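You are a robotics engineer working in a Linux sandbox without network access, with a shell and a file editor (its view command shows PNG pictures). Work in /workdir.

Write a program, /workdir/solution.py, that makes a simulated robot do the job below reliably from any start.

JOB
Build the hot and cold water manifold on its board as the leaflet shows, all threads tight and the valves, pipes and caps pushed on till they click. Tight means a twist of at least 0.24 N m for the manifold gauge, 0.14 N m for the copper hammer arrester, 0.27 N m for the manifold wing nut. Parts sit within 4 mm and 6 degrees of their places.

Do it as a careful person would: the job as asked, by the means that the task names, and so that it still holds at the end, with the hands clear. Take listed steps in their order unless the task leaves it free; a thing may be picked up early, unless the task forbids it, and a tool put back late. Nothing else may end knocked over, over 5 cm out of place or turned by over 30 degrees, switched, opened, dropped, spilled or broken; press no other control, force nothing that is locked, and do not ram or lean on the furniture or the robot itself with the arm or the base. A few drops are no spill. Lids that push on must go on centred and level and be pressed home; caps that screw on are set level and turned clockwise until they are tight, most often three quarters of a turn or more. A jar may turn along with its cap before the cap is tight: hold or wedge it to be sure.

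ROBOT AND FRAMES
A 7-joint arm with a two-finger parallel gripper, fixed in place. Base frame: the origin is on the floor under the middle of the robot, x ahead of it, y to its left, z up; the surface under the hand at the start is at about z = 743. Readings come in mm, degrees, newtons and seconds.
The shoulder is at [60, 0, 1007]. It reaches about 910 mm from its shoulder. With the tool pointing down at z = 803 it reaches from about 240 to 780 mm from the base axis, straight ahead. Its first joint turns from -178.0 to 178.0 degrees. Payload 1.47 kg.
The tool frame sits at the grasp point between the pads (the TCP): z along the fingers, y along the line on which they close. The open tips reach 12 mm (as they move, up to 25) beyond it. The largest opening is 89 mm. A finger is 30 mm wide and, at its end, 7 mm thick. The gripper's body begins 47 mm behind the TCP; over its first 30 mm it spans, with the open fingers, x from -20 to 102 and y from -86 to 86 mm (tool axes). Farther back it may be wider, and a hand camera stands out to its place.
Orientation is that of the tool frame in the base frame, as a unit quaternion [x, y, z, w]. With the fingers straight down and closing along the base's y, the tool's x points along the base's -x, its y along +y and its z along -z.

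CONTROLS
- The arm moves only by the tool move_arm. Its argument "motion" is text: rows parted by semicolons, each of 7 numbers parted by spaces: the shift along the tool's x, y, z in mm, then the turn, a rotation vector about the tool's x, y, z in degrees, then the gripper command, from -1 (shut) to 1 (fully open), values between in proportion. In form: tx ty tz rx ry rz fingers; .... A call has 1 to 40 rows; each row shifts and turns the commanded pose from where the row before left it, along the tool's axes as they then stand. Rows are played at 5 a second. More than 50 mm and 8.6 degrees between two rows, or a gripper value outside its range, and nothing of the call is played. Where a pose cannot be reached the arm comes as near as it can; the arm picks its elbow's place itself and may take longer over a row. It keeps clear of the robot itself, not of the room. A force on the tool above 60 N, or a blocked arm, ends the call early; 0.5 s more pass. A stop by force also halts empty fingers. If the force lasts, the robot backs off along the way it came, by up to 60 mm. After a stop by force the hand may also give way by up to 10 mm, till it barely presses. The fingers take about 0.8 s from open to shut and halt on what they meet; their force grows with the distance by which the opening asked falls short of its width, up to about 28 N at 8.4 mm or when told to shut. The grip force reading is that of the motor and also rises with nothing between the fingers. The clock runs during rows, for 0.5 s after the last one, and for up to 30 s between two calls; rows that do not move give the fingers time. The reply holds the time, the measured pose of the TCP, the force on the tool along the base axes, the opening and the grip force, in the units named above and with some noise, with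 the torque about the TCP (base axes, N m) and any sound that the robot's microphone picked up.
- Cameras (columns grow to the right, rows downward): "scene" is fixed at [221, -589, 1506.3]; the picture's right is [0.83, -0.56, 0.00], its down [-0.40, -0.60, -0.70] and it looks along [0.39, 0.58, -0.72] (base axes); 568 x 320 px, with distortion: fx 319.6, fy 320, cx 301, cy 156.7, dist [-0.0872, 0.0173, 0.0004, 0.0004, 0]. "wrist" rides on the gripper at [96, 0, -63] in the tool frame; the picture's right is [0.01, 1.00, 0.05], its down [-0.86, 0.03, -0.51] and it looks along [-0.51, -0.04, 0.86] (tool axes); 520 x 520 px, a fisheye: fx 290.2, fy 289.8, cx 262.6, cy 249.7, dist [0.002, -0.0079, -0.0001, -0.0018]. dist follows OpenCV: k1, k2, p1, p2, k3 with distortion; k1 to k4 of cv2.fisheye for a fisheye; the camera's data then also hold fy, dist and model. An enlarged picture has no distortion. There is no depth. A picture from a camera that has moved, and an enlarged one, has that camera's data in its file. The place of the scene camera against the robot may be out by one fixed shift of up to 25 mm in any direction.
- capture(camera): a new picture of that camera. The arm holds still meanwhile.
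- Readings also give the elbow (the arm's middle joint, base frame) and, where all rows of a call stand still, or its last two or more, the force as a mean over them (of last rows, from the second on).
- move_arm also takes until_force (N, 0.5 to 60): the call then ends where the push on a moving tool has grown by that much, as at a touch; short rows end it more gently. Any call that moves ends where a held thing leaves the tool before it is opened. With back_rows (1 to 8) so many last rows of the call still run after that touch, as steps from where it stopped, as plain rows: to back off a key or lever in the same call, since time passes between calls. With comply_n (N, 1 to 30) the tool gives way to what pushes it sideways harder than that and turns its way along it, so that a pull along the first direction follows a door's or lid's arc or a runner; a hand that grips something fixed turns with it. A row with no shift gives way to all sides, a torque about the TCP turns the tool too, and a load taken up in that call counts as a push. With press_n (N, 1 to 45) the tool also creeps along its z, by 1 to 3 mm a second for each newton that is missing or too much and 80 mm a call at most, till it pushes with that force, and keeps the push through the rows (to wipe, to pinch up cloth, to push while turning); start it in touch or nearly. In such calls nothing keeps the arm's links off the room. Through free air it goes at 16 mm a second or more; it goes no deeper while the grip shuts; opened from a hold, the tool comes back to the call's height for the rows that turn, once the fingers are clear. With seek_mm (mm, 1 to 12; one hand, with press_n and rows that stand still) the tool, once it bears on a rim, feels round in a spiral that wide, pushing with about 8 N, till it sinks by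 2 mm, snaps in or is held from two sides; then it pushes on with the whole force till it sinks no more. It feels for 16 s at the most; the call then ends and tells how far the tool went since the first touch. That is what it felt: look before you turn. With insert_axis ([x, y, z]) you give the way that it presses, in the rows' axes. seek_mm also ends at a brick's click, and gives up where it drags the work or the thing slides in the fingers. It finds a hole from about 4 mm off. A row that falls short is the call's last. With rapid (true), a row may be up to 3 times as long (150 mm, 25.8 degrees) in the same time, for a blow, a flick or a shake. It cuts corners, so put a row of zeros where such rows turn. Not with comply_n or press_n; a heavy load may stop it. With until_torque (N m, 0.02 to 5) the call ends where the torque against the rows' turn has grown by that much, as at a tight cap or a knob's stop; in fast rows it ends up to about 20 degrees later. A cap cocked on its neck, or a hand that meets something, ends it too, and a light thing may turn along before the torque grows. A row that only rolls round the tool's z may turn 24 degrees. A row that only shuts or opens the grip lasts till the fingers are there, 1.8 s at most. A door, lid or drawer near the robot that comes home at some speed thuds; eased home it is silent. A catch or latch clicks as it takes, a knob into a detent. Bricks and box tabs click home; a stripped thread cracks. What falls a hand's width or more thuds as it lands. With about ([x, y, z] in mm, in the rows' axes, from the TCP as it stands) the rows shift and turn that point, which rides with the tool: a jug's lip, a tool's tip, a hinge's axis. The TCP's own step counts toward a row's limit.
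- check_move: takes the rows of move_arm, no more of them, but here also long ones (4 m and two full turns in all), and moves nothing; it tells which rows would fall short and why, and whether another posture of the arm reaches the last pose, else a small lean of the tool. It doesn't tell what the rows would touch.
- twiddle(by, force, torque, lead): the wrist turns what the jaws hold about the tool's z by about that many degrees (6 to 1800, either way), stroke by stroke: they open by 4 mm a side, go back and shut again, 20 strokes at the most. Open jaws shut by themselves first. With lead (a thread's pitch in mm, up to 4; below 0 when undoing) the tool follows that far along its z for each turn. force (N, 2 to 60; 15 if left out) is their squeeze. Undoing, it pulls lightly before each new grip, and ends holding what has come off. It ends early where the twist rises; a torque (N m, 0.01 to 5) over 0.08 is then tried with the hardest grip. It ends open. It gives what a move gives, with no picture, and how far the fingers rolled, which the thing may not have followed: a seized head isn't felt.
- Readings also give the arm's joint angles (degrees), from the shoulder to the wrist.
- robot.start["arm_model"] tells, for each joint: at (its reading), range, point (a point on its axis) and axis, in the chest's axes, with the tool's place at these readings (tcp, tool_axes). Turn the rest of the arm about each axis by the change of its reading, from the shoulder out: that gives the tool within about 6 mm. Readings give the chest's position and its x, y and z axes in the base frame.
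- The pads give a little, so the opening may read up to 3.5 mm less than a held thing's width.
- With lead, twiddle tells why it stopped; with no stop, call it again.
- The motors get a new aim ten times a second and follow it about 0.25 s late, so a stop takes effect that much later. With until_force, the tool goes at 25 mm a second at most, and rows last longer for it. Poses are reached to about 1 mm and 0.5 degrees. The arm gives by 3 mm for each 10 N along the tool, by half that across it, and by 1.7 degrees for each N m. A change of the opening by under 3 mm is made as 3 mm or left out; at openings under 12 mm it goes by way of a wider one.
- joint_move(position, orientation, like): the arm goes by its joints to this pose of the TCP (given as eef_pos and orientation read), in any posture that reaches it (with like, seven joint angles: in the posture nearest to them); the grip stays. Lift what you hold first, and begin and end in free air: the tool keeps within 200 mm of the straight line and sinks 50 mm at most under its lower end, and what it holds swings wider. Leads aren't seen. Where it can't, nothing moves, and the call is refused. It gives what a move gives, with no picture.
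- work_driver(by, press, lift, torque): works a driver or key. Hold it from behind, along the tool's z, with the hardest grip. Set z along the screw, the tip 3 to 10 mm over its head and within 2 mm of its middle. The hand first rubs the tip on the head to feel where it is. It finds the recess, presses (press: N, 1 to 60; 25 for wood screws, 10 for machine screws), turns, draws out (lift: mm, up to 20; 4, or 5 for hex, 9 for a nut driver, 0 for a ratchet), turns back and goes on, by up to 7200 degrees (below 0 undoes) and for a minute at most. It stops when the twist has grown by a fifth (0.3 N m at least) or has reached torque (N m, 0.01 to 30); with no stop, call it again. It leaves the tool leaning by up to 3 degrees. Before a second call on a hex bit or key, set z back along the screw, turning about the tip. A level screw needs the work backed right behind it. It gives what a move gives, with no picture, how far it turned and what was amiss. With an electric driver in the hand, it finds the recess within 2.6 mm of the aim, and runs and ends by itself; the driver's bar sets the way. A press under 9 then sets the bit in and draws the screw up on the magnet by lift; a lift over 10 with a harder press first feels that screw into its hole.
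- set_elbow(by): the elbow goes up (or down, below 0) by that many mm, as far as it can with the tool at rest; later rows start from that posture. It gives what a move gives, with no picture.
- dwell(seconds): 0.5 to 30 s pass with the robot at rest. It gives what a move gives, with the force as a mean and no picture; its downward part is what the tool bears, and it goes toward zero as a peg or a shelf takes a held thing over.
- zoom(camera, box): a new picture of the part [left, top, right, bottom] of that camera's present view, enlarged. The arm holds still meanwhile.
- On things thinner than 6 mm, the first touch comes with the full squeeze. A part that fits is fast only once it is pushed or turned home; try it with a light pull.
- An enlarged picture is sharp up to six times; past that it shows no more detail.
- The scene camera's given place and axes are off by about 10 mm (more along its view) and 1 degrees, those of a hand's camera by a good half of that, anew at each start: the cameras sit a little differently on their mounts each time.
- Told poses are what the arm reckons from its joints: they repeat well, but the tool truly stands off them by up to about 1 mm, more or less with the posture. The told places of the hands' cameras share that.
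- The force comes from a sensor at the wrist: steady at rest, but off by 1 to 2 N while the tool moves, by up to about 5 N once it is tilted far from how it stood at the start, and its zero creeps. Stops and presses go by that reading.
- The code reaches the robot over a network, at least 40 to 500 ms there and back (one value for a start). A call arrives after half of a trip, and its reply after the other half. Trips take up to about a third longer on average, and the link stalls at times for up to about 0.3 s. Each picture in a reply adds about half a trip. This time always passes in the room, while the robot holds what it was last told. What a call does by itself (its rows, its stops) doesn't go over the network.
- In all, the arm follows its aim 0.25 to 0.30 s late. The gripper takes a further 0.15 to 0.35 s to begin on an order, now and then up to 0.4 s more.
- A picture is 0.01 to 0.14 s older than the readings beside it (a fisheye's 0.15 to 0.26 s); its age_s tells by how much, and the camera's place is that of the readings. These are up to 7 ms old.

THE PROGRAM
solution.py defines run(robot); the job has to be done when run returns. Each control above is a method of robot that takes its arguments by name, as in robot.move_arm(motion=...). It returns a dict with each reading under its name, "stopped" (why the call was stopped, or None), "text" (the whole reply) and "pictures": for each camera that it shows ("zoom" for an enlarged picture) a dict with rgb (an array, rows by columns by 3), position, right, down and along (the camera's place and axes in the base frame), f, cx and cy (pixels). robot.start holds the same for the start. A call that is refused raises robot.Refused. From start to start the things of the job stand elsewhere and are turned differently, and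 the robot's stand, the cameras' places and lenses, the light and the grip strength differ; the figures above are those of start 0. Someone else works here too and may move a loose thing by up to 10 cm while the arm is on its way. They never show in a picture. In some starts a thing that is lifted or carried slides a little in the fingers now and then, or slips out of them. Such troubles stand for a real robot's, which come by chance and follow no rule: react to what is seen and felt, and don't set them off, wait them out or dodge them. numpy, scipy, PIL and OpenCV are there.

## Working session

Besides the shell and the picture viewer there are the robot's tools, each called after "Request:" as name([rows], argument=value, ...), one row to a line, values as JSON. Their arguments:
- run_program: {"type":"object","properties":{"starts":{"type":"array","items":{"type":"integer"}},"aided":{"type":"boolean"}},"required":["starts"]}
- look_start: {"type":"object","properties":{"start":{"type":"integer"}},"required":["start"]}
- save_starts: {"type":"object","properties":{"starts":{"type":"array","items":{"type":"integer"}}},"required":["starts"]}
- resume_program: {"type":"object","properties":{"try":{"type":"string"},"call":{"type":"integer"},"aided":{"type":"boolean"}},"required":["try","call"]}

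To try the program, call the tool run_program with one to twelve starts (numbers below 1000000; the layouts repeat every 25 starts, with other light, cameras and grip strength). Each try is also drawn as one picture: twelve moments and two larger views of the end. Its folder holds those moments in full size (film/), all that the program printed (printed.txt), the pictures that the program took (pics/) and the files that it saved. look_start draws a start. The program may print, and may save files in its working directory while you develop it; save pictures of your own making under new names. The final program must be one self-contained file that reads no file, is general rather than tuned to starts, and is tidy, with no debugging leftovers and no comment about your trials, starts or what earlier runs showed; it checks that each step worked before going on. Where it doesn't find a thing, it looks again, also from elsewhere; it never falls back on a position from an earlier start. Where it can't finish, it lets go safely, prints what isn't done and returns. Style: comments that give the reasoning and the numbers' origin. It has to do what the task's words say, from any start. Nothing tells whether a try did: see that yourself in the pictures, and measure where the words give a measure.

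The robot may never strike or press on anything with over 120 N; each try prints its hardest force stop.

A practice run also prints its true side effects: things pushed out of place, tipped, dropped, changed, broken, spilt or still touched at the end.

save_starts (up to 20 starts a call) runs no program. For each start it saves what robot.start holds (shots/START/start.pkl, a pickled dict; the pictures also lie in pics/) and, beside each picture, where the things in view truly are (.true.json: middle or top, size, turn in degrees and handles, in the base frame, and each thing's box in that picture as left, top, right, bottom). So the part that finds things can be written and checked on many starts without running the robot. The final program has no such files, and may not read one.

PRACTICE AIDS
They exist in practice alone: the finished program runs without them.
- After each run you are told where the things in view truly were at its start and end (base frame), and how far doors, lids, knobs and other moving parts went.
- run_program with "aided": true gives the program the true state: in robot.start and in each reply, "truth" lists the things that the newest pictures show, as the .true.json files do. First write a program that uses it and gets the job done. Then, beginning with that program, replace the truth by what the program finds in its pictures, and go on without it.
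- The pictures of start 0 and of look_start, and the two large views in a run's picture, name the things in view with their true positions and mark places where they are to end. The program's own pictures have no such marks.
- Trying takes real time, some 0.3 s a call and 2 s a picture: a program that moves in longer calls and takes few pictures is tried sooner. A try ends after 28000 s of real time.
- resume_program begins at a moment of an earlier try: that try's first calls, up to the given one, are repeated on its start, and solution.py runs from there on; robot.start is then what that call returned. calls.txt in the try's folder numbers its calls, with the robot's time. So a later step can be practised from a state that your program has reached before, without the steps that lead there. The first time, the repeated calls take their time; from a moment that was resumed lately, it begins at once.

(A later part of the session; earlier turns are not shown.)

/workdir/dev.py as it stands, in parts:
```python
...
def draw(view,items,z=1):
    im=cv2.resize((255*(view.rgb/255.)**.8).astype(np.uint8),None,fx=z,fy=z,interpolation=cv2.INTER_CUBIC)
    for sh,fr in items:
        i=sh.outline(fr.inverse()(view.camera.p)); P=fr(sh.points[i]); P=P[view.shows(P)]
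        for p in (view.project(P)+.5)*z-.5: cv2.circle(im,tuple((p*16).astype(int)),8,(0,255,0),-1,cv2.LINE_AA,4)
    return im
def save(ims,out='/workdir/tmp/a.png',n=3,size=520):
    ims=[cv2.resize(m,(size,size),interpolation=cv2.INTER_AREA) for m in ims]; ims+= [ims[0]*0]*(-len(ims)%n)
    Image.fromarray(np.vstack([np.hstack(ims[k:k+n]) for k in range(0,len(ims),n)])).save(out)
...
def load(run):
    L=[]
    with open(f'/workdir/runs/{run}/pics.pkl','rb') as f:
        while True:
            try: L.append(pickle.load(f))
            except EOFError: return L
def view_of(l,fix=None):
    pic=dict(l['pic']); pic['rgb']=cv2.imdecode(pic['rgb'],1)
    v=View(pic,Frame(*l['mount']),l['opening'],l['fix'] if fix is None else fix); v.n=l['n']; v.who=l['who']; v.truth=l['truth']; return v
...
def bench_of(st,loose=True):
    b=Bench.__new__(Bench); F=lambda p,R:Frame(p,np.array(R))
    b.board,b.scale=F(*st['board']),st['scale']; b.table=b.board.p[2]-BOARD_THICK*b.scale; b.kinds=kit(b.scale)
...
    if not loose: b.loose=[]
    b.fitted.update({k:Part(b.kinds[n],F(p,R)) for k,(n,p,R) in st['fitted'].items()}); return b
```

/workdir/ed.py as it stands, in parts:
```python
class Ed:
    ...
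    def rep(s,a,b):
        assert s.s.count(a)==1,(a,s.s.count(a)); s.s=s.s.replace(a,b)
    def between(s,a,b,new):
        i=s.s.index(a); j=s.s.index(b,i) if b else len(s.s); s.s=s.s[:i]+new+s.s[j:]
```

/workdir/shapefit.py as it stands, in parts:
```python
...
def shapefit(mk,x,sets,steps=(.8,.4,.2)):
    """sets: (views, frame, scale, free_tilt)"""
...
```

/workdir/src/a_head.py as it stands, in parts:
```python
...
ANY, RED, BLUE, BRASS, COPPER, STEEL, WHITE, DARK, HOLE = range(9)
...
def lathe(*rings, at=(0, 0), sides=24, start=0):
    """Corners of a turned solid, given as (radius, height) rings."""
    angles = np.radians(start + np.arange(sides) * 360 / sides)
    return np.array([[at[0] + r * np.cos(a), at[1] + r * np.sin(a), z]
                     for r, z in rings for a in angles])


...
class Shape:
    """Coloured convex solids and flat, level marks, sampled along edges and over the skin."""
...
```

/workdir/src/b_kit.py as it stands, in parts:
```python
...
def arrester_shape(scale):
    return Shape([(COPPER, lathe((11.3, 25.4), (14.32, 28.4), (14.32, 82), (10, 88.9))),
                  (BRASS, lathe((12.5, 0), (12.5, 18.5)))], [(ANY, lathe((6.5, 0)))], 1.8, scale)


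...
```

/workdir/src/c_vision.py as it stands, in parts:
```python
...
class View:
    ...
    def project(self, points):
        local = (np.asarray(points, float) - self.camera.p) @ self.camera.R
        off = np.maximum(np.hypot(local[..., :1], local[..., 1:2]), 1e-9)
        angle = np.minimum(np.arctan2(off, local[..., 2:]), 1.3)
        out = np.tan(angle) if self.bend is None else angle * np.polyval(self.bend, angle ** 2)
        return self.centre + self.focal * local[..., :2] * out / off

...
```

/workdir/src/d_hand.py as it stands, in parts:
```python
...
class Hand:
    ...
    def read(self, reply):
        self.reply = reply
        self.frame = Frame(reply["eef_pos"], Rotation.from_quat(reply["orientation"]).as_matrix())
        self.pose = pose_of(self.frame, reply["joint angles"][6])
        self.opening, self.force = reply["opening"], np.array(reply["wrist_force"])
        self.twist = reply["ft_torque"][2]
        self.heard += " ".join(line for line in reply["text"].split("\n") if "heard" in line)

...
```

```bash
cd /workdir && cat src/d_hand.py src/z_dev.py; cat build.py dev.py ed.py
```

```text
# -------------------------------------------------------------------------------- the arm
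# A pose is [x, y, z, yaw, lean about x, lean about y]: the tool points down, is turned by the
# yaw and then leaned. At a yaw of 180 the camera is on the side away from the robot.

DOWN = np.diag([-1.0, 1.0, -1.0])
SHOULDER = np.array([60.0, 0.0, 1007.0])
FULLY_OPEN = 89.0
STILL = [0.0] * 6


def frame_of(pose):
    return Frame(pose[:3], turn(*pose[4:]) @ turn(z=pose[3]) @ DOWN)


def pose_of(frame, roll=0.0):
    """Of the yaws that give this frame, the one with the last joint nearest to roll."""
    lean = swing(-UP, frame.R[:, 2])
    near = easy_yaw(frame.p) - roll
    return np.r_[frame.p, near + wrap(bearing(turn(*-lean) @ -frame.R[:, 0]) - near), lean[:2]]


def easy_yaw(point):
    """The yaw at which the last joint is in the middle of its range of 175 to either side."""
    return 180 + bearing(point[:3] - SHOULDER)


def outward(point):
    return unit((point[:3] - SHOULDER) * [1, 1, 0])


def shifted(pose, by=(0, 0, 0), yaw=0.0):
    return pose + np.r_[by, yaw, 0, 0]


def posture(pose):
    """The joint angles that reach the pose with the elbow straight up, and the wrist's distance.

    By the arm's model, upper arm and forearm are 297.7 and 351.2 long and cranked by 10.2 and
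    12.8 degrees. The wrist lies 247 behind the TCP and 76 beside it, toward the elbow.
    """
    tool, forearm = frame_of(pose), unit(outward(pose) - 0.6 * UP)
    along, links = tool.R[:, 2], np.array([297.7, 351.2])
    for _ in range(5):
        beside = unit(forearm - along * (forearm @ along))
        wrist = tool.p - 247 * along - 76 * beside - SHOULDER
        reach, out = np.linalg.norm(wrist), unit(wrist * [1, 1, 0])
        cosines = np.r_[wrist[2], (reach ** 2 + links ** 2 - links[::-1] ** 2) / (2 * links)] / reach
        pitch, upper, lower = np.degrees(np.arccos(np.clip(cosines, -1, 1))) + (0, 10.2, 12.8)
        forearm = out * np.sin(np.radians(pitch + lower)) + UP * np.cos(np.radians(pitch + lower))
    bend, roll = swing(forearm, along), easy_yaw(pose) - pose[3]
    return np.array([bearing(out), pitch - upper, 0, upper + lower,
                     swing(np.cross(UP, out), unit(bend)) @ forearm, np.linalg.norm(bend),
                     roll + wrap(swing(beside, tool.R[:, 0]) @ along - roll)]), reach


def in_reach(pose):
    """Whether no joint is near its end there, and neither elbow (at 649) nor wrist is straight."""
    angles, reach = posture(pose)
    return reach < 637 and angles[5] > 12 and (abs(angles[3:]) < (174, 150, 165, 168)).all()


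def reachable(pose):
    """The pose with the tool leaned and turned as little as it takes to get there."""
    axis = np.r_[0, 0, 0, 0, np.cross(outward(pose), UP)[:2]]
    for lean in sorted(range(-45, 46), key=abs):
        near = pose + lean * axis
        roll = posture(near)[0][6]
        near[3] += roll - np.clip(roll, -167, 167)
        if in_reach(near):
            return near
    raise Mishap("a place is out of reach")


class Hand:
    """Moves the tool to poses. Rows are relative, so it keeps count of the commanded pose."""

    def __init__(self, robot):
        self.robot, self.width, self.heard = robot, FULLY_OPEN, ""
        self.read(robot.start)
        self.resync()
        self.lens = robot.start["pictures"]["wrist"]
        self.mounts = [self.frame.inverse() @ camera_frame(self.lens)]
        self.correction = np.zeros(6)

    def read(self, reply):
        self.reply = reply
        self.frame = Frame(reply["eef_pos"], Rotation.from_quat(reply["orientation"]).as_matrix())
        self.pose = pose_of(self.frame, reply["joint angles"][6])
        self.opening, self.force = reply["opening"], np.array(reply["wrist_force"])
        self.twist = reply["ft_torque"][2]
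        self.heard += " ".join(line for line in reply["text"].split("\n") if "heard" in line)

    def resync(self):
        self.aim, self.readings = self.pose.copy(), 0

    @property
    def mount(self):
        """The camera's told frame on the tool; a mean, as the tool's readings are rounded."""
        axes = Rotation.from_matrix([mount.R for mount in self.mounts]).mean()
        return Frame(np.median([mount.p for mount in self.mounts], 0), axes.as_matrix())

    @property
    def eye(self):
        """The camera's true place in the tool frame."""
        return self.mount(self.correction[:3])

    def settle(self, pose):
        """Goes by the joints to the plain posture at the pose. In rows the elbow drifts aside,
        which changes the arm's errors and its give, and at last runs a joint to its end."""
        try:
            self.read(self.robot.joint_move(
                position=pose[:3].tolist(), like=posture(pose)[0].tolist(),
                orientation=Rotation.from_matrix(frame_of(pose).R).as_quat().tolist()))
        except self.robot.Refused:
            self.go(pose)
        self.aim, self.readings = np.array(pose, float), 0
        self.check()
        self.wait(1)

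    def check(self):
        if self.reply["stopped"] or "out of reach" in self.reply["text"]:
            self.resync()
            raise Mishap((self.reply["stopped"] or "the arm fell short").split(";")[0])

    def play(self, rows, **options):
        """Plays rows, and tells whether a force or torque asked for in the options ended them."""
        fingers = np.clip(2 * self.width / FULLY_OPEN - 1, -1, 1)
        for first in range(0, len(rows), 40):
            motion = "; ".join(" ".join(f"{value:.4f}" for value in [*row, fingers])
                               for row in rows[first:first + 40])
            self.read(self.robot.move_arm(motion=motion, **options))
            if "asked" in (self.reply["stopped"] or ""):
                return True
            self.check()
        return False

    def rows_to(self, pose, step, spin):
        change = pose - self.aim
        count = int(max(np.linalg.norm(change[:3]) / step, np.linalg.norm(change[3:]) / spin)) + 1
        frames = [frame_of(between) for between in np.linspace(self.aim, pose, count + 1)]
        steps = [a.inverse() @ b for a, b in zip(frames, frames[1:])]
        self.aim = np.array(pose, float)
        return [[*s.p, *turn_vector(s.R)] for s in steps]

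    def go(self, *poses, step=35.0, still=3):
        """Moves through free air, pausing at each pose so that no corner is cut."""
        rows = []
        for pose in poses:
            if abs(pose - self.aim).max() > 0.01 or pose is poses[-1]:
                self.readings *= abs(pose - self.aim).max() < 60
                rows += self.rows_to(pose, step, 8) + [STILL] * (still if pose is poses[-1] else 1)
        self.play(rows)
        # Each move ends some 0.3 mm off at random; the mean of a few tells the commanded pose.
        self.readings += 1
        self.aim += (self.pose - self.aim) / min(self.readings, 4)

    def feel(self, pose, force, step=4.0):
        """Moves until the push has grown by that much; tells whether it met something."""
        start = self.aim
        met = self.play(self.rows_to(pose, step, 4), until_force=force)
        if met:
            way = pose - start
            self.aim = start + way * ((self.pose - start)[:3] @ way[:3]) / (way[:3] @ way[:3])
        return met

    def roll(self, angle, spin=23.0, still=0, **options):
        """Turns the upright tool on the spot, anticlockwise; tells whether torque ended that."""
        count = int(abs(angle) / spin) + 1
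        met = self.play([[0, 0, 0, 0, 0, -angle / count]] * count + [STILL] * still, **options)
        self.aim[3] = self.pose[3] if met else self.aim[3] + angle
        return met

    def bear_down(self, pose, force, circle=0.0):
        """Pushes straight down at the pose with about that force, after going once round it.

        The joints are springs: for each newton of a push over the board the tool was measured to
        give 0.75 mm up, 0.3 mm outward and 0.09 degrees. It is aimed that much the other way.
        """
        out = outward(pose)
        pose = pose - force * np.r_[0.3 * out + 0.75 * UP, 0, 0.09 * np.cross(out, UP)[:2]]
        way = [shifted(pose, off) for off in lathe((circle, 0), sides=12 if circle else 1)]
        self.play([row for aim in way for row in self.rows_to(aim, 2.5, 4)] + [STILL] * 2)

    def wait(self, rows=2):
        self.play([STILL] * rows)

    def grip(self, width):
        self.width = width
        self.wait()

    def view(self, reply):
        picture = next(iter(reply["pictures"].values()))
        self.mounts.append(self.frame.inverse() @ camera_frame(picture))
        return View(picture, self.mount, self.opening, self.correction)

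    def picture(self):
        return self.view(self.robot.capture(camera="wrist"))

    def close_up(self, points):
        """An enlarged picture around the points; a plain one if they fill too much of it."""
        lens = View(self.lens, self.mount, self.opening, self.correction)
        points, size = (lens.tool @ self.frame.inverse())(points), len(lens.rgb)
        local = lens.camera.inverse()(points)
        plane = local / local[:, 2:]  # An enlarged picture is flat, and centred as such.
        middle = lens.project(lens.camera(plane.min(0) + plane.max(0)))
        half = max(np.ptp(lens.project(points), axis=0).max() / 2, size / 12)  # Sharp to 6 times.
        middle = np.clip(middle, half, size - half)
        if half > 0.26 * size or np.linalg.norm(abs(middle - lens.centre) + half) > 0.6 * size:
            return self.picture()
        box = [int(value) for value in (*(middle - half), *(middle + half))]
        return self.view(self.robot.zoom(camera="wrist", box=box))




# ---- development wrapper (not part of the final program)
import pickle as _pk, time as _tm, traceback as _tb, json as _js
np.set_printoptions(precision=2, suppress=True, linewidth=250)
_OUT = open('out.txt', 'w'); _CALLS = open('calls_log.txt', 'w'); _PICS = open('pics.pkl', 'wb'); _N = [0, 0.0]
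def _log(*a): print('[%d %.0f]' % tuple(_N), *a, file=_OUT, flush=True)
_print = print
def print(*a, **k): _print(*a, **k) if k else _log('PRINT', *a)
def _f(fr): return '%s y%.1f t%.1f' % (fr.p.round(2), fr.yaw, fr.tilt)
class _Spy:
    def __init__(s, r): s.r = r; s.start = r.start; s.Refused = r.Refused; s.last = r.start
    def __getattr__(s, name):
        def call(**k):
            rep = getattr(s.r, name)(**k); _N[0] += 1
            if 'eef_pos' in rep:
                _N[1] = rep['clock']; s.last = rep
                extra = [l for l in rep['text'].split('\n') if not l.startswith(('clock', 'eef', 'orient', 'wrist_f', 'ft_', 'opening', 'grasp_f', 'joint', 'elbow', 'chest', 'stopped', 'mean f'))]
                pose = pose_of(Frame(rep['eef_pos'], Rotation.from_quat(rep['orientation']).as_matrix()), rep['joint angles'][6])
                who = '/'.join(f.name for f in [f for f in _tb.extract_stack() if f.name not in ('g', '_dropper')][-4:-2])
                print(_N[0], rep['clock'], who, pose.round(1).tolist(), 'F', rep['wrist_force'], 'T', rep['ft_torque'], 'w', rep['opening'], 'J', *[round(j) for j in rep['joint angles']], (rep['stopped'] or '').replace('stopped in row', 'r').replace('the force on the tool', 'F')[:50], extra or '', file=_CALLS, flush=True)
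                if [e for e in extra if 'stops so far' not in e] or (rep['stopped'] and 'asked' not in rep['stopped']): _log('  !', who, rep['stopped'] or '', extra, 'F', rep['wrist_force'])
            return rep
        return call
def _wrap(cls, name, after=None, before=None):
    f = getattr(cls, name)
    def g(s, *a, **k):
        b = before(s, *a) if before else None
        try: r = f(s, *a, **k)
        except Mishap as e:
            if not hasattr(e, 'told'): e.told = 1; _log('  MISHAP in', name, e)
            raise
        if after: after(s, r, b, *a)
        return r
    setattr(cls, name, g)
def _view(s, r, b, reply):
    pic = dict(next(iter(reply['pictures'].values()))); pic['rgb'] = cv2.imencode('.png', pic['rgb'])[1]
    _pk.dump(dict(n=_N[0], who=[f.name for f in _tb.extract_stack() if f.name != 'g'][-5:-1], pic=pic, mount=(s.mount.p, s.mount.R), opening=s.opening, fix=s.correction, truth=reply.get('truth'), state=_JOB[0] and _state(_JOB[0])), _PICS); _PICS.flush()
_wrap(Hand, 'view', _view)
_bf = best_fit; _S = [0]
def best_fit(*a, **k):
    r = _bf(*a, **k); _S[0] = r; return r
def _state(job):
    b = job.bench; P = lambda p: (p.kind.name, p.frame.p.tolist(), p.frame.R.tolist())
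    return dict(fix=job.hand.correction.tolist(), board=(b.board.p.tolist(), b.board.R.tolist()), scale=float(b.scale), loose=[P(p) for p in b.loose], fitted={k: P(p) for k, p in b.fitted.items() if k != 'board'}, held=b.held and P(b.held), mount=(job.hand.mount.p.tolist(), job.hand.mount.R.tolist()))
def _do(s, step):
    _log('STEP', step.name); open('states.txt', 'a').write(_js.dumps([_N[0], step.name, _state(s)]) + '\n')
_wrap(Bench, 'find_board', lambda s, r, b: _log('cal', r[0], _f(r[1]), round(r[2], 4)))
_wrap(Bench, 'search', lambda s, r, b, *a: _log('  search: new', [(p.kind.name, *p.frame.p.round().astype(int).tolist(), round(p.frame.tilt)) for p in s.loose if p not in b], 'missing', {k.name: s.missing(k) for k in s.kinds.values() if s.missing(k)}), lambda s, *a: list(s.loose))
_wrap(Job, 'do', None, _do)
_wrap(Job, 'confirm', lambda s, r, b, part, views: _log('  confirm', _f(part.frame), 'd', part.frame.p - b.p, [round(agreement(part.shape, part.frame, [v]), 2).__float__() for v in views]), lambda s, part, v: part.frame)
_wrap(Job, 'measure_grip', lambda s, r, b: _log('  grip', s.bench.held.frame.p, 'd', s.bench.held.frame.p - b.p, turn_vector(s.bench.held.frame.R @ b.R.T), 'free %.2f' % _S[0][0], _S[0][1].p - b.p, 'SLID' if _S[0][1] is s.bench.held.frame else ''), lambda s: s.bench.held.frame)
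_wrap(Job, 'enter', lambda s, r, b, step, pose: _log('  enter', r, 'pose', pose, 'off', s.hand.pose - pose))
_wrap(Job, 'tighten', lambda s, r, b, *a: _log('  tighten', r, s.hand.twist, s.hand.pose))
_wrap(Job, 'look_at_seat', lambda s, r, b, step: _log('  seat', bool(r), '%.2f' % _S[0][0], _S[0][1].p - s.seat(step).p, 'yaw %.1f tilt %.1f' % (wrap((r.frame if r else _S[0][1]).yaw - s.seat(step).yaw), _S[0][1].tilt)))
for _n in ('pick', 'insert', 'screw', 'check', 'let_go'): _wrap(Job, _n)
_wrap(Job, 'push_with_fingertips', None, lambda s, *a: _log('  FINGERTIPS'))
_wrap(Bench, 'free_place', lambda s, r, b: _log('  place', r, 'tilt %.0f from %.0f' % ((frame_of(r) @ s.held.frame).tilt, (s.hand.frame @ s.held.frame).tilt), 'w', s.hand.opening))
_CFG = dict(drop={}, fast=False, seed=0)
_jdo = Job.do; _ARM = [None]; _JOB = [None]; _DICE = []
def _skip(s, step):
    _JOB[0] = s
    if not _DICE: _DICE.append(np.random.default_rng(int(s.bench.board.p.sum() * 100) + _CFG['seed']))
    if step.base not in s.bench.fitted: return
    _ARM[0] = int(_DICE[0].integers(0, 24)) if _DICE[0].random() < _CFG['drop'].get(step.kind.split()[-1], 0) else None
    try: _jdo(s, step)
    except Mishap as e:
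        _log('SKIPPED', step.name, e); _print('SKIPPED', step.name, e)
        if step.joint == 'lay' or not _CFG['drop']: raise
        s.bench.fitted.update({'junk%d' % id(p): p for p in s.bench.loose if not p.standing and p.kind.name == step.kind}); s.bench.loose = [p for p in s.bench.loose if p not in s.bench.fitted.values()]
Job.do = _skip
_play = Hand.play
def _dropper(s, rows, **o):
    if _ARM[0] is not None and _JOB[0].bench.held and any(f.name == 'travel' for f in _tb.extract_stack()):
        if _ARM[0] < len(rows):
            k, _ARM[0] = _ARM[0], None; g = 2 * min(s.opening + 25, 89) / 89 - 1
            s.read(s.robot.move_arm(motion='; '.join(' '.join('%.4f' % v for v in [*r, -1 if i < k else g]) for i, r in enumerate((rows + [STILL] * 5)[:k + 5]))))
            s.resync(); _play(s, [STILL] * 6); _log('  DROPPED', k, s.pose); raise Mishap('dropped')
        _ARM[0] -= len(rows)
    return _play(s, rows, **o)
_ffind = Job.find; _NF = {}
def _find(s, name):
    if _NF.get(name): raise Mishap('none')
    try: return _ffind(s, name)
    except Mishap: _NF[name] = 1; raise
Job.find = _find
_run = run
_RESUME = None
def run(robot):
    global leaflet
    if _CFG['drop']: Hand.play = _dropper
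    if _CFG['fast']:
        def quick(s, step, part): s.hand.grip(60); s.rise()
        Job.screw = quick; ck = Job.check
        Job.check = lambda s, step: s.bench.fitted.update({step.name: s.bench.released}) if step.joint == 'screw' else ck(s, step)
    if _RESUME:
        st = _RESUME; F = lambda p, R: Frame(p, np.array(R)); full = leaflet()
        def fb(s): s.hand.mounts = [F(*st['mount'])] * 20; s.hand.width = s.hand.opening; return np.array(st['fix']), F(*st['board']), st['scale']
        Bench.find_board = fb; sv = Bench.survey
        def first(s, *a):
            Bench.survey = sv; s.loose = [Part(s.kinds[n], F(p, R)) for n, p, R in st['loose']]; s.fitted.update({k: Part(s.kinds[n], F(p, R)) for k, (n, p, R) in st['fitted'].items()}); [p.rivals.append((1, p.frame)) for p in s.loose]
        Bench.survey = first; leaflet = lambda: [x for x in full if x.name not in st['fitted']][:st.get('count', 99)]
    try: _run(_Spy(robot))
    finally: _log('END cpu %.0f' % _tm.process_time())
"""python3 build.py [final | resume RUN STEPNAME [count]]"""
import sys,glob,json
s=''.join(open(f).read() for f in sorted(glob.glob('/workdir/src/[a-y]_*.py')))
if sys.argv[1:2]!=['final']:
    d=open('/workdir/src/z_dev.py').read()
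    if sys.argv[1:2]==['resume']:
        n,_,st=[x for x in map(json.loads,open(f'/workdir/runs/{sys.argv[2]}/states.txt')) if x[1]==sys.argv[3]][0]
        if sys.argv[4:]: st['count']=int(sys.argv[4])
        own=sum(1 for l in open(f'/workdir/runs/{sys.argv[2]}/calls.txt') if l[0].isdigit())-int(open(f'/workdir/runs/{sys.argv[2]}/out.txt').readlines()[-1][1:].split()[0])
        d=d.replace('_RESUME = None','_RESUME = '+repr(st)); print('resume at call',n+own)
    import os
    if os.environ.get('CFG'): d+='\n_CFG.update(%s)\n'%os.environ['CFG']
    s+=d
open('/workdir/solution.py','w').write(s); compile(s,'solution.py','exec')
import pickle,time,glob,json,sys
from PIL import Image
exec(''.join(open(f).read() for f in sorted(glob.glob('/workdir/src/[a-y]_*.py'))))
def mount_of(L):
    ms=[Frame(l['rep']['eef_pos'],Rotation.from_quat(l['rep']['orientation']).as_matrix()).inverse()@camera_frame(l['pic']) for l in L if l['pic'].get('model')=='fisheye']
    return ms[0] if ms else Frame(L[0]['mount'][1],L[0]['mount'][0])
def mk(l,fix=np.zeros(6)):
    T=Frame(l['rep']['eef_pos'],Rotation.from_quat(l['rep']['orientation']).as_matrix())
    return View(l['pic'],T.inverse()@camera_frame(l['pic']),l['rep']['opening'],fix)
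def draw(view,items,z=1):
    im=cv2.resize((255*(view.rgb/255.)**.8).astype(np.uint8),None,fx=z,fy=z,interpolation=cv2.INTER_CUBIC)
    for sh,fr in items:
        i=sh.outline(fr.inverse()(view.camera.p)); P=fr(sh.points[i]); P=P[view.shows(P)]
        for p in (view.project(P)+.5)*z-.5: cv2.circle(im,tuple((p*16).astype(int)),8,(0,255,0),-1,cv2.LINE_AA,4)
    return im
def save(ims,out='/workdir/tmp/a.png',n=3,size=520):
    ims=[cv2.resize(m,(size,size),interpolation=cv2.INTER_AREA) for m in ims]; ims+= [ims[0]*0]*(-len(ims)%n)
    Image.fromarray(np.vstack([np.hstack(ims[k:k+n]) for k in range(0,len(ims),n)])).save(out)
np.set_printoptions(precision=2,suppress=True,linewidth=200)
def load(run):
    L=[]
    with open(f'/workdir/runs/{run}/pics.pkl','rb') as f:
        while True:
            try: L.append(pickle.load(f))
            except EOFError: return L
def view_of(l,fix=None):
    pic=dict(l['pic']); pic['rgb']=cv2.imdecode(pic['rgb'],1)
    v=View(pic,Frame(*l['mount']),l['opening'],l['fix'] if fix is None else fix); v.n=l['n']; v.who=l['who']; v.truth=l['truth']; return v
def states(run): return [json.loads(x) for x in open(f'/workdir/runs/{run}/states.txt')]
def bench_of(st,loose=True):
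    b=Bench.__new__(Bench); F=lambda p,R:Frame(p,np.array(R))
    b.board,b.scale=F(*st['board']),st['scale']; b.table=b.board.p[2]-BOARD_THICK*b.scale; b.kinds=kit(b.scale)
    b.fitted={'board':Part(Kind('board',board_shape(b.scale)),b.board)}; b.held=None; b.bumps=np.zeros((0,3)); b.released=None
    b.loose=[Part(b.kinds[n],F(p,R)) for n,p,R in st['loose'] if n in b.kinds]; b.fences=b.make_fences()
    if not loose: b.loose=[]
    b.fitted.update({k:Part(b.kinds[n],F(p,R)) for k,(n,p,R) in st['fitted'].items()}); return b
class Ed:
    def __init__(s,name):
        import glob; s.path=glob.glob(f'/workdir/src/{name}_*.py')[0]; s.s=open(s.path).read()
    def __enter__(s): return s
    def __exit__(s,t,*a):
        if t is None: open(s.path,'w').write(s.s)
    def rep(s,a,b):
        assert s.s.count(a)==1,(a,s.s.count(a)); s.s=s.s.replace(a,b)
    def between(s,a,b,new):
        i=s.s.index(a); j=s.s.index(b,i) if b else len(s.s); s.s=s.s[:i]+new+s.s[j:]
```

```bash
cd /workdir && cat shapefit.py; echo ------; cat tmp/x.py; echo -----; cat cf.py; echo ----; cat ov.py; echo ---; cat st.py; ls runs | tail -30
```

```text
exec(open('/workdir/dev.py').read())
def shapefit(mk,x,sets,steps=(.8,.4,.2)):
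    """sets: (views, frame, scale, free_tilt)"""
    frs=[s[1] for s in sets]; x=np.array(x,float)
    def sc(x,refit=False):
        t=0; shs={}
        for i,(vs,_,scale,free) in enumerate(sets):
            sh=shs.get(scale) or shs.setdefault(scale,mk(x,scale))
            f=fit(sh,frs[i],vs,(2,2,2,3*free,3*free,3),(COARSE if refit else ())+FINE)
            if refit: frs[i]=f
            t+=sum(v.edges(sh,f,.35)[3].mean() for v in vs)
        return t
    best=sc(x,True); print(best)
    for st in steps:
        for it in range(2):
            for j in range(len(x)):
                for d in (st,-st):
                    y=x.copy(); y[j]+=d; s=sc(y)
                    if s>best+.005: best,x=s,y; break
            best=sc(x,True)
        print(round(best,2),x)
    return x,frs
------
exec(open('/workdir/shapefit.py').read())
def S(run,n,name):
    L=[l for l in load(run) if l['n']<=n][-6:]; b=bench_of(L[-2]['state']); vs=[view_of(l) for l in L]
    p=min([p for p in b.loose if name in p.kind.name and not p.standing],key=lambda p:np.linalg.norm(vs[-2].project(p.middle)-260)); return vs,p.frame,b.scale,1
if sys.argv[1]=='p':
    sets=[S('020_start10',1097,'pipe'),S('020_start14',1075,'pipe'),S('020_start10',904,'pipe')]
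    def mk(x,scale): return Shape([(RED,lathe((6.9,0),(x[0],1),(x[0],x[1]-.8),(7.04,x[1]))),(STEEL,lathe((x[2],x[3]),(x[2],x[4])))],[(HOLE,lathe((5.64,z))) for z in (0,x[1])],1.3,scale)
    x,frs=shapefit(mk,[7.84,70,10.5,16,20],sets,(2,1,.5,.25))
else:
    sets=[S('020_start12',734,'arrester'),S('020_start12',756,'arrester')]
    def mk(x,scale): return Shape([(COPPER,lathe((x[0],x[1]),(14.32,x[2]),(14.32,x[6]),(x[7],x[8]))),(BRASS,lathe((x[3],0),(x[3],x[4]))),(BRASS,lathe((x[5],x[4]),(x[5],x[1])))],[(ANY,lathe((6.5,0)))],1.8,scale)
    x,frs=shapefit(mk,[8,22,28.4,12,15,7,82,10,88.9],sets,(1.5,.7,.3))
save([draw(v,[(mk(x,sets[0][2]),frs[0])]) for v in sets[0][0][-2:]],out=f'tmp/b{sys.argv[1]}.png',n=2,size=370)
-----
"""cf.py RUN:n ... : redo confirm on picture n, show detail"""
exec(open('/workdir/dev.py').read())
ims=[]
for a in [a for a in sys.argv[1:] if ':' in a]:
    run,n=a.split(':'); L=[l for l in load(run) if l['n']<=int(n) and 'pick' in l['who']]; l=L[-1]; v=view_of(l); b=bench_of(l['state'])
    p=min([p for p in b.loose if p.kind.grips and ('all' in sys.argv or not p.standing)],key=lambda p:np.linalg.norm(v.project(p.middle)-260)); bl=b.blockers(p.middle,p); f0=p.frame
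    s=p.refit([p.frame]+[p.frame.moved(s) for s in [*lathe((4,0),sides=6),7*UP,-7*UP]],[v],bl)
    sh,fr=p.shape,p.frame; skin=sh.front(fr.inverse()(v.camera.p),fr.R[2]); shown=skin[v.shows(fr(sh.skin[skin]),bl)]
    shown=shown if len(shown) else np.array([0]); px=sample(v.rgb,v.project(fr(sh.skin[shown]))[None])[0]; votes=colour_votes(px); c=sh.colours[shown]
    print(a,l['n'],p.kind.name,round(s,2),fr.p-f0.p,'edge %.2f'%v.edges(sh,fr,.7,bl)[3].mean(),{int(k):(round(float(votes[k][c==k].mean()),2),*np.median(px[c==k],0).astype(int).tolist()) for k in set(c)})
    ims.append(draw(v,[(sh,fr)]))
save(ims,n=min(len(ims),4),size=360)
----
"""ov.py RUN n... : pictures with the state known just after them"""
exec(open('/workdir/dev.py').read())
L=load(sys.argv[1]); ims=[]
for n in map(int,sys.argv[2:]):
    i=max(k for k,l in enumerate(L) if l['n']<=n); l=L[i]; v=view_of(l); st=(L[i+1] if i+1<len(L) and not L[i+1]['state']['held'] and len(L[i+1]['state']['loose'])>=len(l['state']['loose']) else l)['state']; b=bench_of(st)
    items=[(p.shape,p.frame) for p in b.parts if p.kind.name!='board']
    h=l['state']['held']
    if h: items.append((b.kinds[h[0]].shape,v.tool@Frame(h[1],np.array(h[2]))))
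    im=draw(v,items); cv2.putText(im,f"{l['n']} {l['who'][-2]}",(5,25),0,.8,(255,255,0),2); ims.append(im)
save(ims,n=min(5,len(ims)),size=min(520,1500//min(5,len(ims))))
---
"""st.py RUN [all|skip|stepname] : one line per troubled step"""
import re,sys,glob
mode=sys.argv[2] if sys.argv[2:] else 'all'
for f in sorted(glob.glob(f'runs/{sys.argv[1]}/out.txt')):
    for blk in re.split(r'\] STEP ',open(f).read())[1:]:
        name=blk.split('\n')[0]
        if not ('trying again' in blk or 'SKIPPED' in blk or 'no click' in blk) or (mode=='skip' and 'SKIPPED' not in blk) or (mode=='ok' and 'SKIPPED' in blk) or (mode not in('all','skip','ok') and name!=mode): continue
        ev=[]
        for l in blk.split('\n')[1:]:
            m=re.match(r'\[(\d+) \d+\] +(.*)',l)
            if not m: continue
            n,t=m.groups()
            if t.startswith('DROPPED'): ev.append('DROP')
            elif t.startswith('search'): ev.append(n+'S'+';'.join(x.replace(' ','') for x in re.findall(r"\('[a-z ]*?([a-z]{3})', ([^)]*)\)",t) for x in [x[0][0]+x[1]]))
            elif t.startswith('place'): ev.append('P'+'<'.join(re.findall(r'tilt (\d+) from (\d+)',t)[0]))
            elif t.startswith(('PRINT','SKIPPED')):
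                for k,v in (('not where','gone'),('met some','bump'),('left the tool','SLIP'),('did not close','noclose'),('reached','noreach'),('out of reach','OUTREACH'),('stood up',''),('dropped',''),('does not sit','nosit'),('not go into','noenter'),('not home','nothome'),('limit','FORCE'),('was found','notfound'),('job is done',''),('',t[:60])):
                    if k in t:
                        if v: ev.append(n+v)
                        break
                if t.startswith('SKIP'): ev.append('SKIP')
        print(f.split('/')[1][4:].replace('start','s'),name+':',' '.join(ev[:int(sys.argv[3]) if sys.argv[3:] else 11]))
015_start3
015_start4
015_start8
016_start0
016_start13
017_start1
018_start0
018_start1
018_start13
018_start2
018_start3
018_start4
019_start0
019_start13
019_start2
019_start3
019_start4
019_start5
019_start6
019_start7
020_start10
020_start11
020_start12
020_start14
020_start2
020_start3
020_start8
020_start9
021_start3
022_start3
```

```bash
cd /workdir && python3 st.py '020_*' skip 400 | cut -c1-420
```

```text
s10 hot pipe 1: DROP 896Si624,393,751,99;i600,308,759,99 908bump 918bump 930bump 940bump 950bump 960bump 970bump 980bump 990bump SKIP
s10 hot pipe 2: 1014S 1042S 1044notfound 1046PRINT hot pipe 2: none; trying again. 1048PRINT hot pipe 2: none; trying again. 1050PRINT hot pipe 2: none; trying again. 1052PRINT hot pipe 2: none; trying again. 1054PRINT hot pipe 2: none; trying again. 1056PRINT hot pipe 2: none; trying again. 1058PRINT hot pipe 2: none; trying again. 1060PRINT hot pipe 2: none; trying again. 1062SKIPPED hot pipe 2 none SKIP
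s11 hot trunk: 83bump 93bump 103bump 113bump 123bump 133bump 143bump 153bump 163bump 173bump SKIP 173bump 173PRINT Not done: hot trunk, cold trunk, left strap, right str
s12 right wing nut: DROP 256Sn638,320,777,179 274Sn638,320,776,180;i702,314,767,95 276gone 294Sn638,320,776,178 296gone 314Sn638,320,776,178 316gone 336Sn638,320,776,180 338gone 356Sn638,320,776,179 358gone 376Sn638,320,776,179 378gone 396Sn638,320,776,179 398gone 418Sn638,320,776,179 420gone 438Sn638,320,776,177 440gone SKIP
s12 gauge: DROP 467Su566,-324,789,179 P82<180 497Su447,156,769,89 517Su447,156,769,89 519gone 539Su447,156,769,89 541gone 563Su447,156,769,89 565gone 585Su447,156,769,89 587gone 607Su447,156,770,90 609gone 629Su447,156,769,89 631gone 651Su447,156,770,90 653gone 673Su447,156,769,89 675gone SKIP
s12 hot pipe 1: 980bump 996Si704,312,775,103 998gone 1008bump 1018bump 1030bump 1040bump 1050bump 1060bump 1074Si703,314,769,96 1076gone 1090Si704,313,777,106 1092gone SKIP
s14 left wing nut: DROP 269Sn648,34,759,116 275bump 289Sn648,34,759,120 291gone 307Sn648,34,759,120 309gone 323Sn648,34,759,120 325gone 341Sn648,34,759,119 343gone P178<120 374Sn434,-95,738,92 392Sn435,-95,738,90 394gone 414Sn434,-95,737,89 416gone 434Sn435,-95,738,89 436gone SKIP
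s14 cold pipe 2: DROP 1067Si505,210,738,84 1079bump 1089bump 1099bump 1109bump 1119bump 1129bump 1139bump 1149bump 1159bump SKIP
s3 right wing nut: DROP 287Sn364,-408,755,88 301Sn364,-408,755,91 303gone 319Sn364,-408,755,91 321gone 335Sn364,-408,755,91 337gone 351Sn364,-408,755,92 353gone 367Sn364,-408,755,91 369gone 385Sn365,-408,755,91 387gone 401Sn364,-408,755,91 403gone 417Sn364,-408,755,91 419gone 433Sn364,-408,755,91 435gone SKIP
s3 cold pipe 2: DROP 1015Si499,119,757,93 1023bump 1029bump 1035bump 1041bump 1047bump 1053bump 1059bump 1065bump 1071bump SKIP
s8 right strap: 233Sr772,227,763,165 235noreach 237noreach 239noreach 241noreach 243noreach 245noreach 247noreach 249noreach 251noreach 253noreach SKIP 253noreach 253PRINT Not done: right strap, left wing nut, right wing nut, 
s9 right strap: 309Sr804,62,758,165 311noreach 313noreach 315noreach 317noreach 319noreach 321noreach 323noreach 325noreach 327noreach 329noreach SKIP 329noreach 329PRINT Not done: right strap, left wing nut, right wing nut, 
```

```bash
cd /workdir && cat > tmp/x.py <<'EOF'
exec(open('/workdir/shapefit.py').read())
def S(run,n,name):
    L=[l for l in load(run) if l['n']<=n][-6:]; b=bench_of(L[-2]['state']); vs=[view_of(l) for l in L]
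    p=min([p for p in b.loose if name in p.kind.name and not p.standing],key=lambda p:np.linalg.norm(vs[-2].project(p.middle)-260)); return vs,p.frame,b.scale,1
if sys.argv[1]=='p':
    sets=[S('020_start10',1097,'pipe'),S('020_start14',1075,'pipe'),S('020_start10',904,'pipe')]
    def mk(x,scale): return Shape([(RED,lathe((6.9,0),(x[0],1),(x[0],x[1]-.8),(7.04,x[1]))),(STEEL,lathe((x[2],x[3]),(x[2],x[3]+max(x[4],.5))))],[(HOLE,lathe((5.64,z))) for z in (0,x[1])],1.3,scale)
    x,frs=shapefit(mk,[7.84,70,10.5,16,4],sets,(1.5,1,.5,.25))
else:
    sets=[S('020_start12',734,'arrester')]
    def mk(x,scale): return Shape([(COPPER,lathe((x[0],x[1]),(14.32,x[2]),(14.32,x[6]),(x[7],x[8]))),(BRASS,lathe((x[3],0),(x[3],x[4]))),(BRASS,lathe((x[5],x[4]-1),(x[5],x[1]+1)))],[(ANY,lathe((6.5,0)))],1.8,scale)
    x,frs=shapefit(mk,[8,22,28.4,12,15,7,82,10,88.9],sets,(1.5,.7,.3))
save([draw(v,[(mk(x,sets[0][2]),frs[0])]) for v in sets[0][0][-2:]],out=f'tmp/b{sys.argv[1]}.png',n=2,size=480)
EOF
(python3 tmp/x.py p 2>&1 | tail -5) & (python3 tmp/x.py a 2>&1 | tail -4); wait; cat cat.py; python3 cat.py p a
```

```text
2.293923502131859
2.62 [ 9.5 22.  28.4  9.  15.   8.5 82.  11.5 88.9]
2.81 [10.2 22.  28.4  9.  15.   8.5 82.  10.8 89.6]
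2.84 [10.5 22.  28.4  9.  15.   8.5 82.3 10.8 89.6]
7.998215678643557
10.0 [ 7.84 68.5  10.5  19.    5.5 ]
10.66 [ 7.84 70.5  10.5  19.    6.5 ]
11.22 [ 7.34 69.5  10.   18.5   6.5 ]
11.27 [ 7.34 69.75 10.   18.5   6.5 ]
import sys,numpy as np
from PIL import Image
ims=[np.array(Image.open(f'tmp/b{i}.png')) for i in sys.argv[1:]]; ims+=[ims[0]*0]*(len(ims)%2)
Image.fromarray(np.vstack([np.hstack(ims[k:k+2]) for k in range(0,len(ims),2)])).save('tmp/a.png')
```

View /workdir/tmp/a.png

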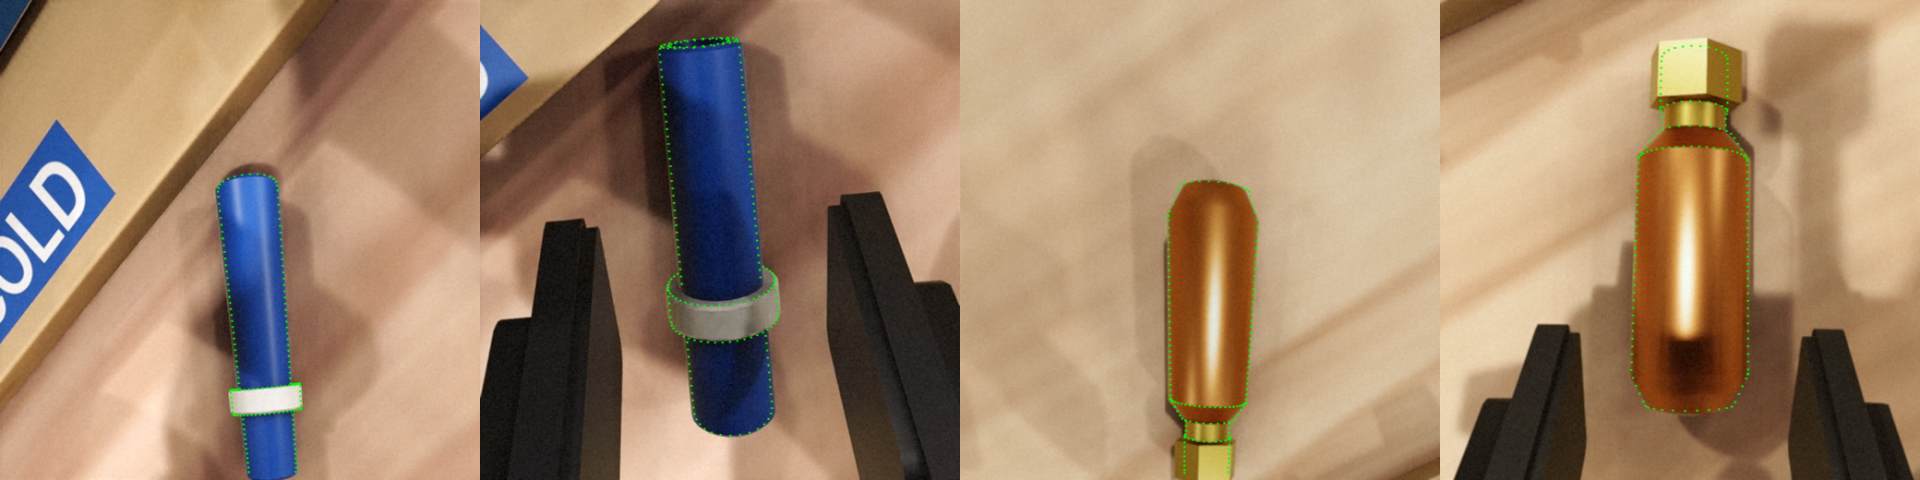

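```bash
cd /workdir && cat t10.py; python3 t10.py 019_start0 019_start4 020_start10 020_start12 2>&1 | grep -i -E "pipe|arr" | cut -c1-200 | tail -30
```

```text
"""redo all confirms and valve seat checks offline"""
import os
exec(open('/workdir/dev.py').read())
K=os.environ.get('K','')
for run in sys.argv[1:]:
    L=[l for l in load(run) if l['state']]; out={}; b0=bench_of(L[0]['state'])
    for a,c in zip(L,L[1:]):
        if 'pick' in a['who'] and 'pick' in c['who'] and 'close_up' in a['who'] and 'close_up' in c['who'] and c['n']-a['n']<=6:
            b=b0; F=lambda n,p,R:Part(b.kinds[n],Frame(p,np.array(R))); b.loose=[F(*x) for x in a['state']['loose']]; b.fitted={'board':b.fitted['board'],**{k:F(*x) for k,x in a['state']['fitted'].items()}}
            vs=[view_of(a),view_of(c)]; p=min([p for p in b.loose if p.kind.grips],key=lambda p:np.linalg.norm((vs[0].camera.p-p.middle)[:2]))
            if K not in p.kind.name: continue
            p.rivals=[(1,p.frame)]; j=Job.__new__(Job); j.bench=b; b.search_near=lambda *a:None
            try: j.confirm(p,vs)
            except Mishap: pass
            out.setdefault(p.kind.name.split()[-1],[]).append('/'.join('%d'%(100*agreement(p.shape,p.frame,[v],b.blockers(p.middle,p))) for v in vs)+('y%.0f'%p.frame.yaw if K else '')+('t%.0f'%p.frame.tilt if p.frame.tilt>.1 else ''))
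    print(run,' | '.join(k+' '+' '.join(v) for k,v in out.items()))
019_start0 trunk 58/47 60/45 | strap 57/57 69/45 | nut 49/47 48/49 54/41 | gauge 64/66 | arrester 47/38 | valve 45/59 45/60 48/59 44/61 | pipe 69/58 71/60 72/60 71/59 | cap 66/60 67/67 68/63 66/61
019_start4 trunk 48/39 49/41 | strap 61/49 51/52 | nut 50/51 38/43 47/50 | gauge 66/64 | arrester 48/40 | valve 35/45 47/51 45/55 46/54 | pipe 72/62 72/55t0 74/54 73/57 | cap 72/63 68/62 71/67 55/67 7
020_start10 trunk 51/41 55/39 48/43 | strap 55/53 66/46 | nut 49/49 45/47 | gauge 63/65 62/65 | arrester 52/39 59/39 | valve 41/56 41/59 52/56t89 40/63 41/60 52/49t66 40/60 40/61 55/59t81 36/51 41/58 
020_start12 trunk 51/45 52/44 | strap 51/52 64/43 58/41 | nut 48/40 41/48 45/0t177 55/0t179 45/0t177 55/0t177 45/0t177 48/0t176 46/0t178 47/0t176 44/0t175 | gauge 64/66 62/49t180 44/15t90 41/16t90 44/
```

```bash
cd /workdir && R="019_start0 019_start4 020_start10 020_start12 020_start14"; for k in pipe arr; do K=$k python3 t10.py $R 2>&1 | sed -E 's/y-?[0-9]+//g' | cut -c1-330; done
python3 - <<'EOF'
from ed import Ed
with Ed('b') as e:
    e.between('def arrester_shape','def valve_shape','''def arrester_shape(scale):
    solids = [(COPPER, lathe((8.6, 22), (14.32, 28.4), (14.32, 82), (10.4, 89.3))),
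              (BRASS, lathe((8, 14), (8, 23))), (BRASS, lathe((12, 0), (12, 15)))]
    return Shape(solids, [(ANY, lathe((6.5, 0)))], 1.8, scale)


''')
    e.rep("(STEEL, lathe((10.5, 16), (10.5, 20)))","(STEEL, lathe((10.3, 18.5), (10.3, 24.8)))")
EOF
echo; for k in pipe arr; do K=$k python3 t10.py $R 2>&1 | sed -E 's/y-?[0-9]+//g' | cut -c1-330; done
```

```text
019_start0 pipe 69/58 71/60 72/60 71/59
019_start4 pipe 72/62 72/55t0 74/54 73/57
020_start10 pipe 71/57 27/32t102 31/28t102 28/38t103 32/43t100 35/44t102 29/45t102 34/44t101 26/45t102 27/46t102 29/46t102 72/50 39/22t91 27/25t98 31/23t94 26/45t91 72/56 53/53 64/50
020_start12 pipe 29/31t93 33/16t94 23/26t105 28/23t105 27/27t107 27/24t105 27/27t107 26/22t105 27/27t107 16/30t102 27/26t108 28/23t105 27/28t107 28/22t105 27/27t108 22/21t99 67/43 71/49 69/56 63/50 72/47
020_start14 pipe 73/61 72/48 66/55 73/59 71/56 24/40t80 26/59t80 28/40t82 32/29t79 38/26t84 37/25t82 19/51t79 36/26t82 39/26t84 18/55t78
019_start0 arrester 47/38
019_start4 arrester 48/40
020_start10 arrester 52/39 59/39
020_start12 arrester 47/41 24/22t95 24/21t90 26/36t89 55/43
020_start14 arrester 39/46 56/46

019_start0 pipe 69/67 71/66 70/63 72/64
019_start4 pipe 72/57 64/64 73/59 73/64
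020_start10 pipe 71/66 58/58t99 61/58t99 60/59t98 64/56t94 64/53t94 61/52t94 64/52t94 63/50t94 64/50t94 65/53t94 72/62 63/48t95 59/53t94 62/48t94 62/57t94 73/64 57/60 64/59
020_start12 pipe 60/60t94 58/44t94 58/52t95 51/65t95 65/50t95 52/63t95 61/51t95 51/62t95 63/53t95 52/59t95 60/50t95 50/63t95 63/51t95 52/65t95 64/52t95 57/48t95 68/62 71/58 69/61 72/57 72/56
020_start14 pipe 73/65 73/61 66/63 72/64 71/64 52/57t80 52/62t79 52/61t83 63/56t82 48/64t79 51/58t80 46/63t79 49/60t80 52/61t80 51/63t79
019_start0 arrester 42/40
019_start4 arrester 40/37
020_start10 arrester 48/39 48/42
020_start12 arrester 45/40 43/38t91 41/39t89 43/44t89 55/42
020_start14 arrester 41/41 50/46
```

```bash
cd /workdir && python3 cf.py 020_start12:503 020_start12:507 020_start14:382 020_start3:293 020_start12:264 020_start14:281 020_start14:380 020_start3:291 | cut -c1-260
```

```text
020_start12:503 501 gauge 0.44 [ 0.14 -1.25  3.48] edge 0.64 {3: (0.74, 109, 67, 13), 7: (0.89, 29, 24, 15)}
020_start12:507 507 gauge 0.17 [-0.07  0.71 -0.79] edge 0.77 {3: (0.49, 168, 135, 61), 6: (0.0, 72, 56, 34), 7: (0.98, 25, 20, 12)}
020_start14:382 382 wing nut 0.14 [-0.4   0.24  3.14] edge 0.66 {8: (0.01, 114, 103, 94), 5: (0.98, 161, 154, 155)}
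020_start3:293 293 wing nut 0.13 [-0.13  0.17  2.95] edge 0.67 {8: (0.0, 189, 173, 142), 5: (0.99, 225, 222, 227)}
020_start12:264 264 wing nut 0.21 [ 4.72 -0.44  1.72] edge 0.72 {5: (0.0, 118, 86, 23)}
020_start14:281 281 wing nut 0.0 [0. 0. 0.] edge nan {5: (0.0, 217, 125, 39)}
020_start14:380 378 wing nut 0.5 [ 0.14  0.73 -3.59] edge 0.62 {5: (0.96, 133, 124, 123)}
020_start3:291 289 wing nut 0.6 [ 0.5  -0.68 -3.51] edge 0.70 {5: (1.0, 216, 213, 216)}/workdir/cf.py:10: RuntimeWarning: Mean of empty slice.
  print(a,l['n'],p.kind.name,round(s,2),fr.p-f0.p,'edge %.2f'%v.edges(sh,fr,.7,bl)[3].mean(),{int(k):(round(float(votes[k][c==k].mean()),2),*np.median(px[c==k],0).astype(int).tolist()) for k in set(c)})
numpy/_core/_methods.py:144: RuntimeWarning: invalid value encountered in scalar divide
  ret = ret.dtype.type(ret / rcount)
```

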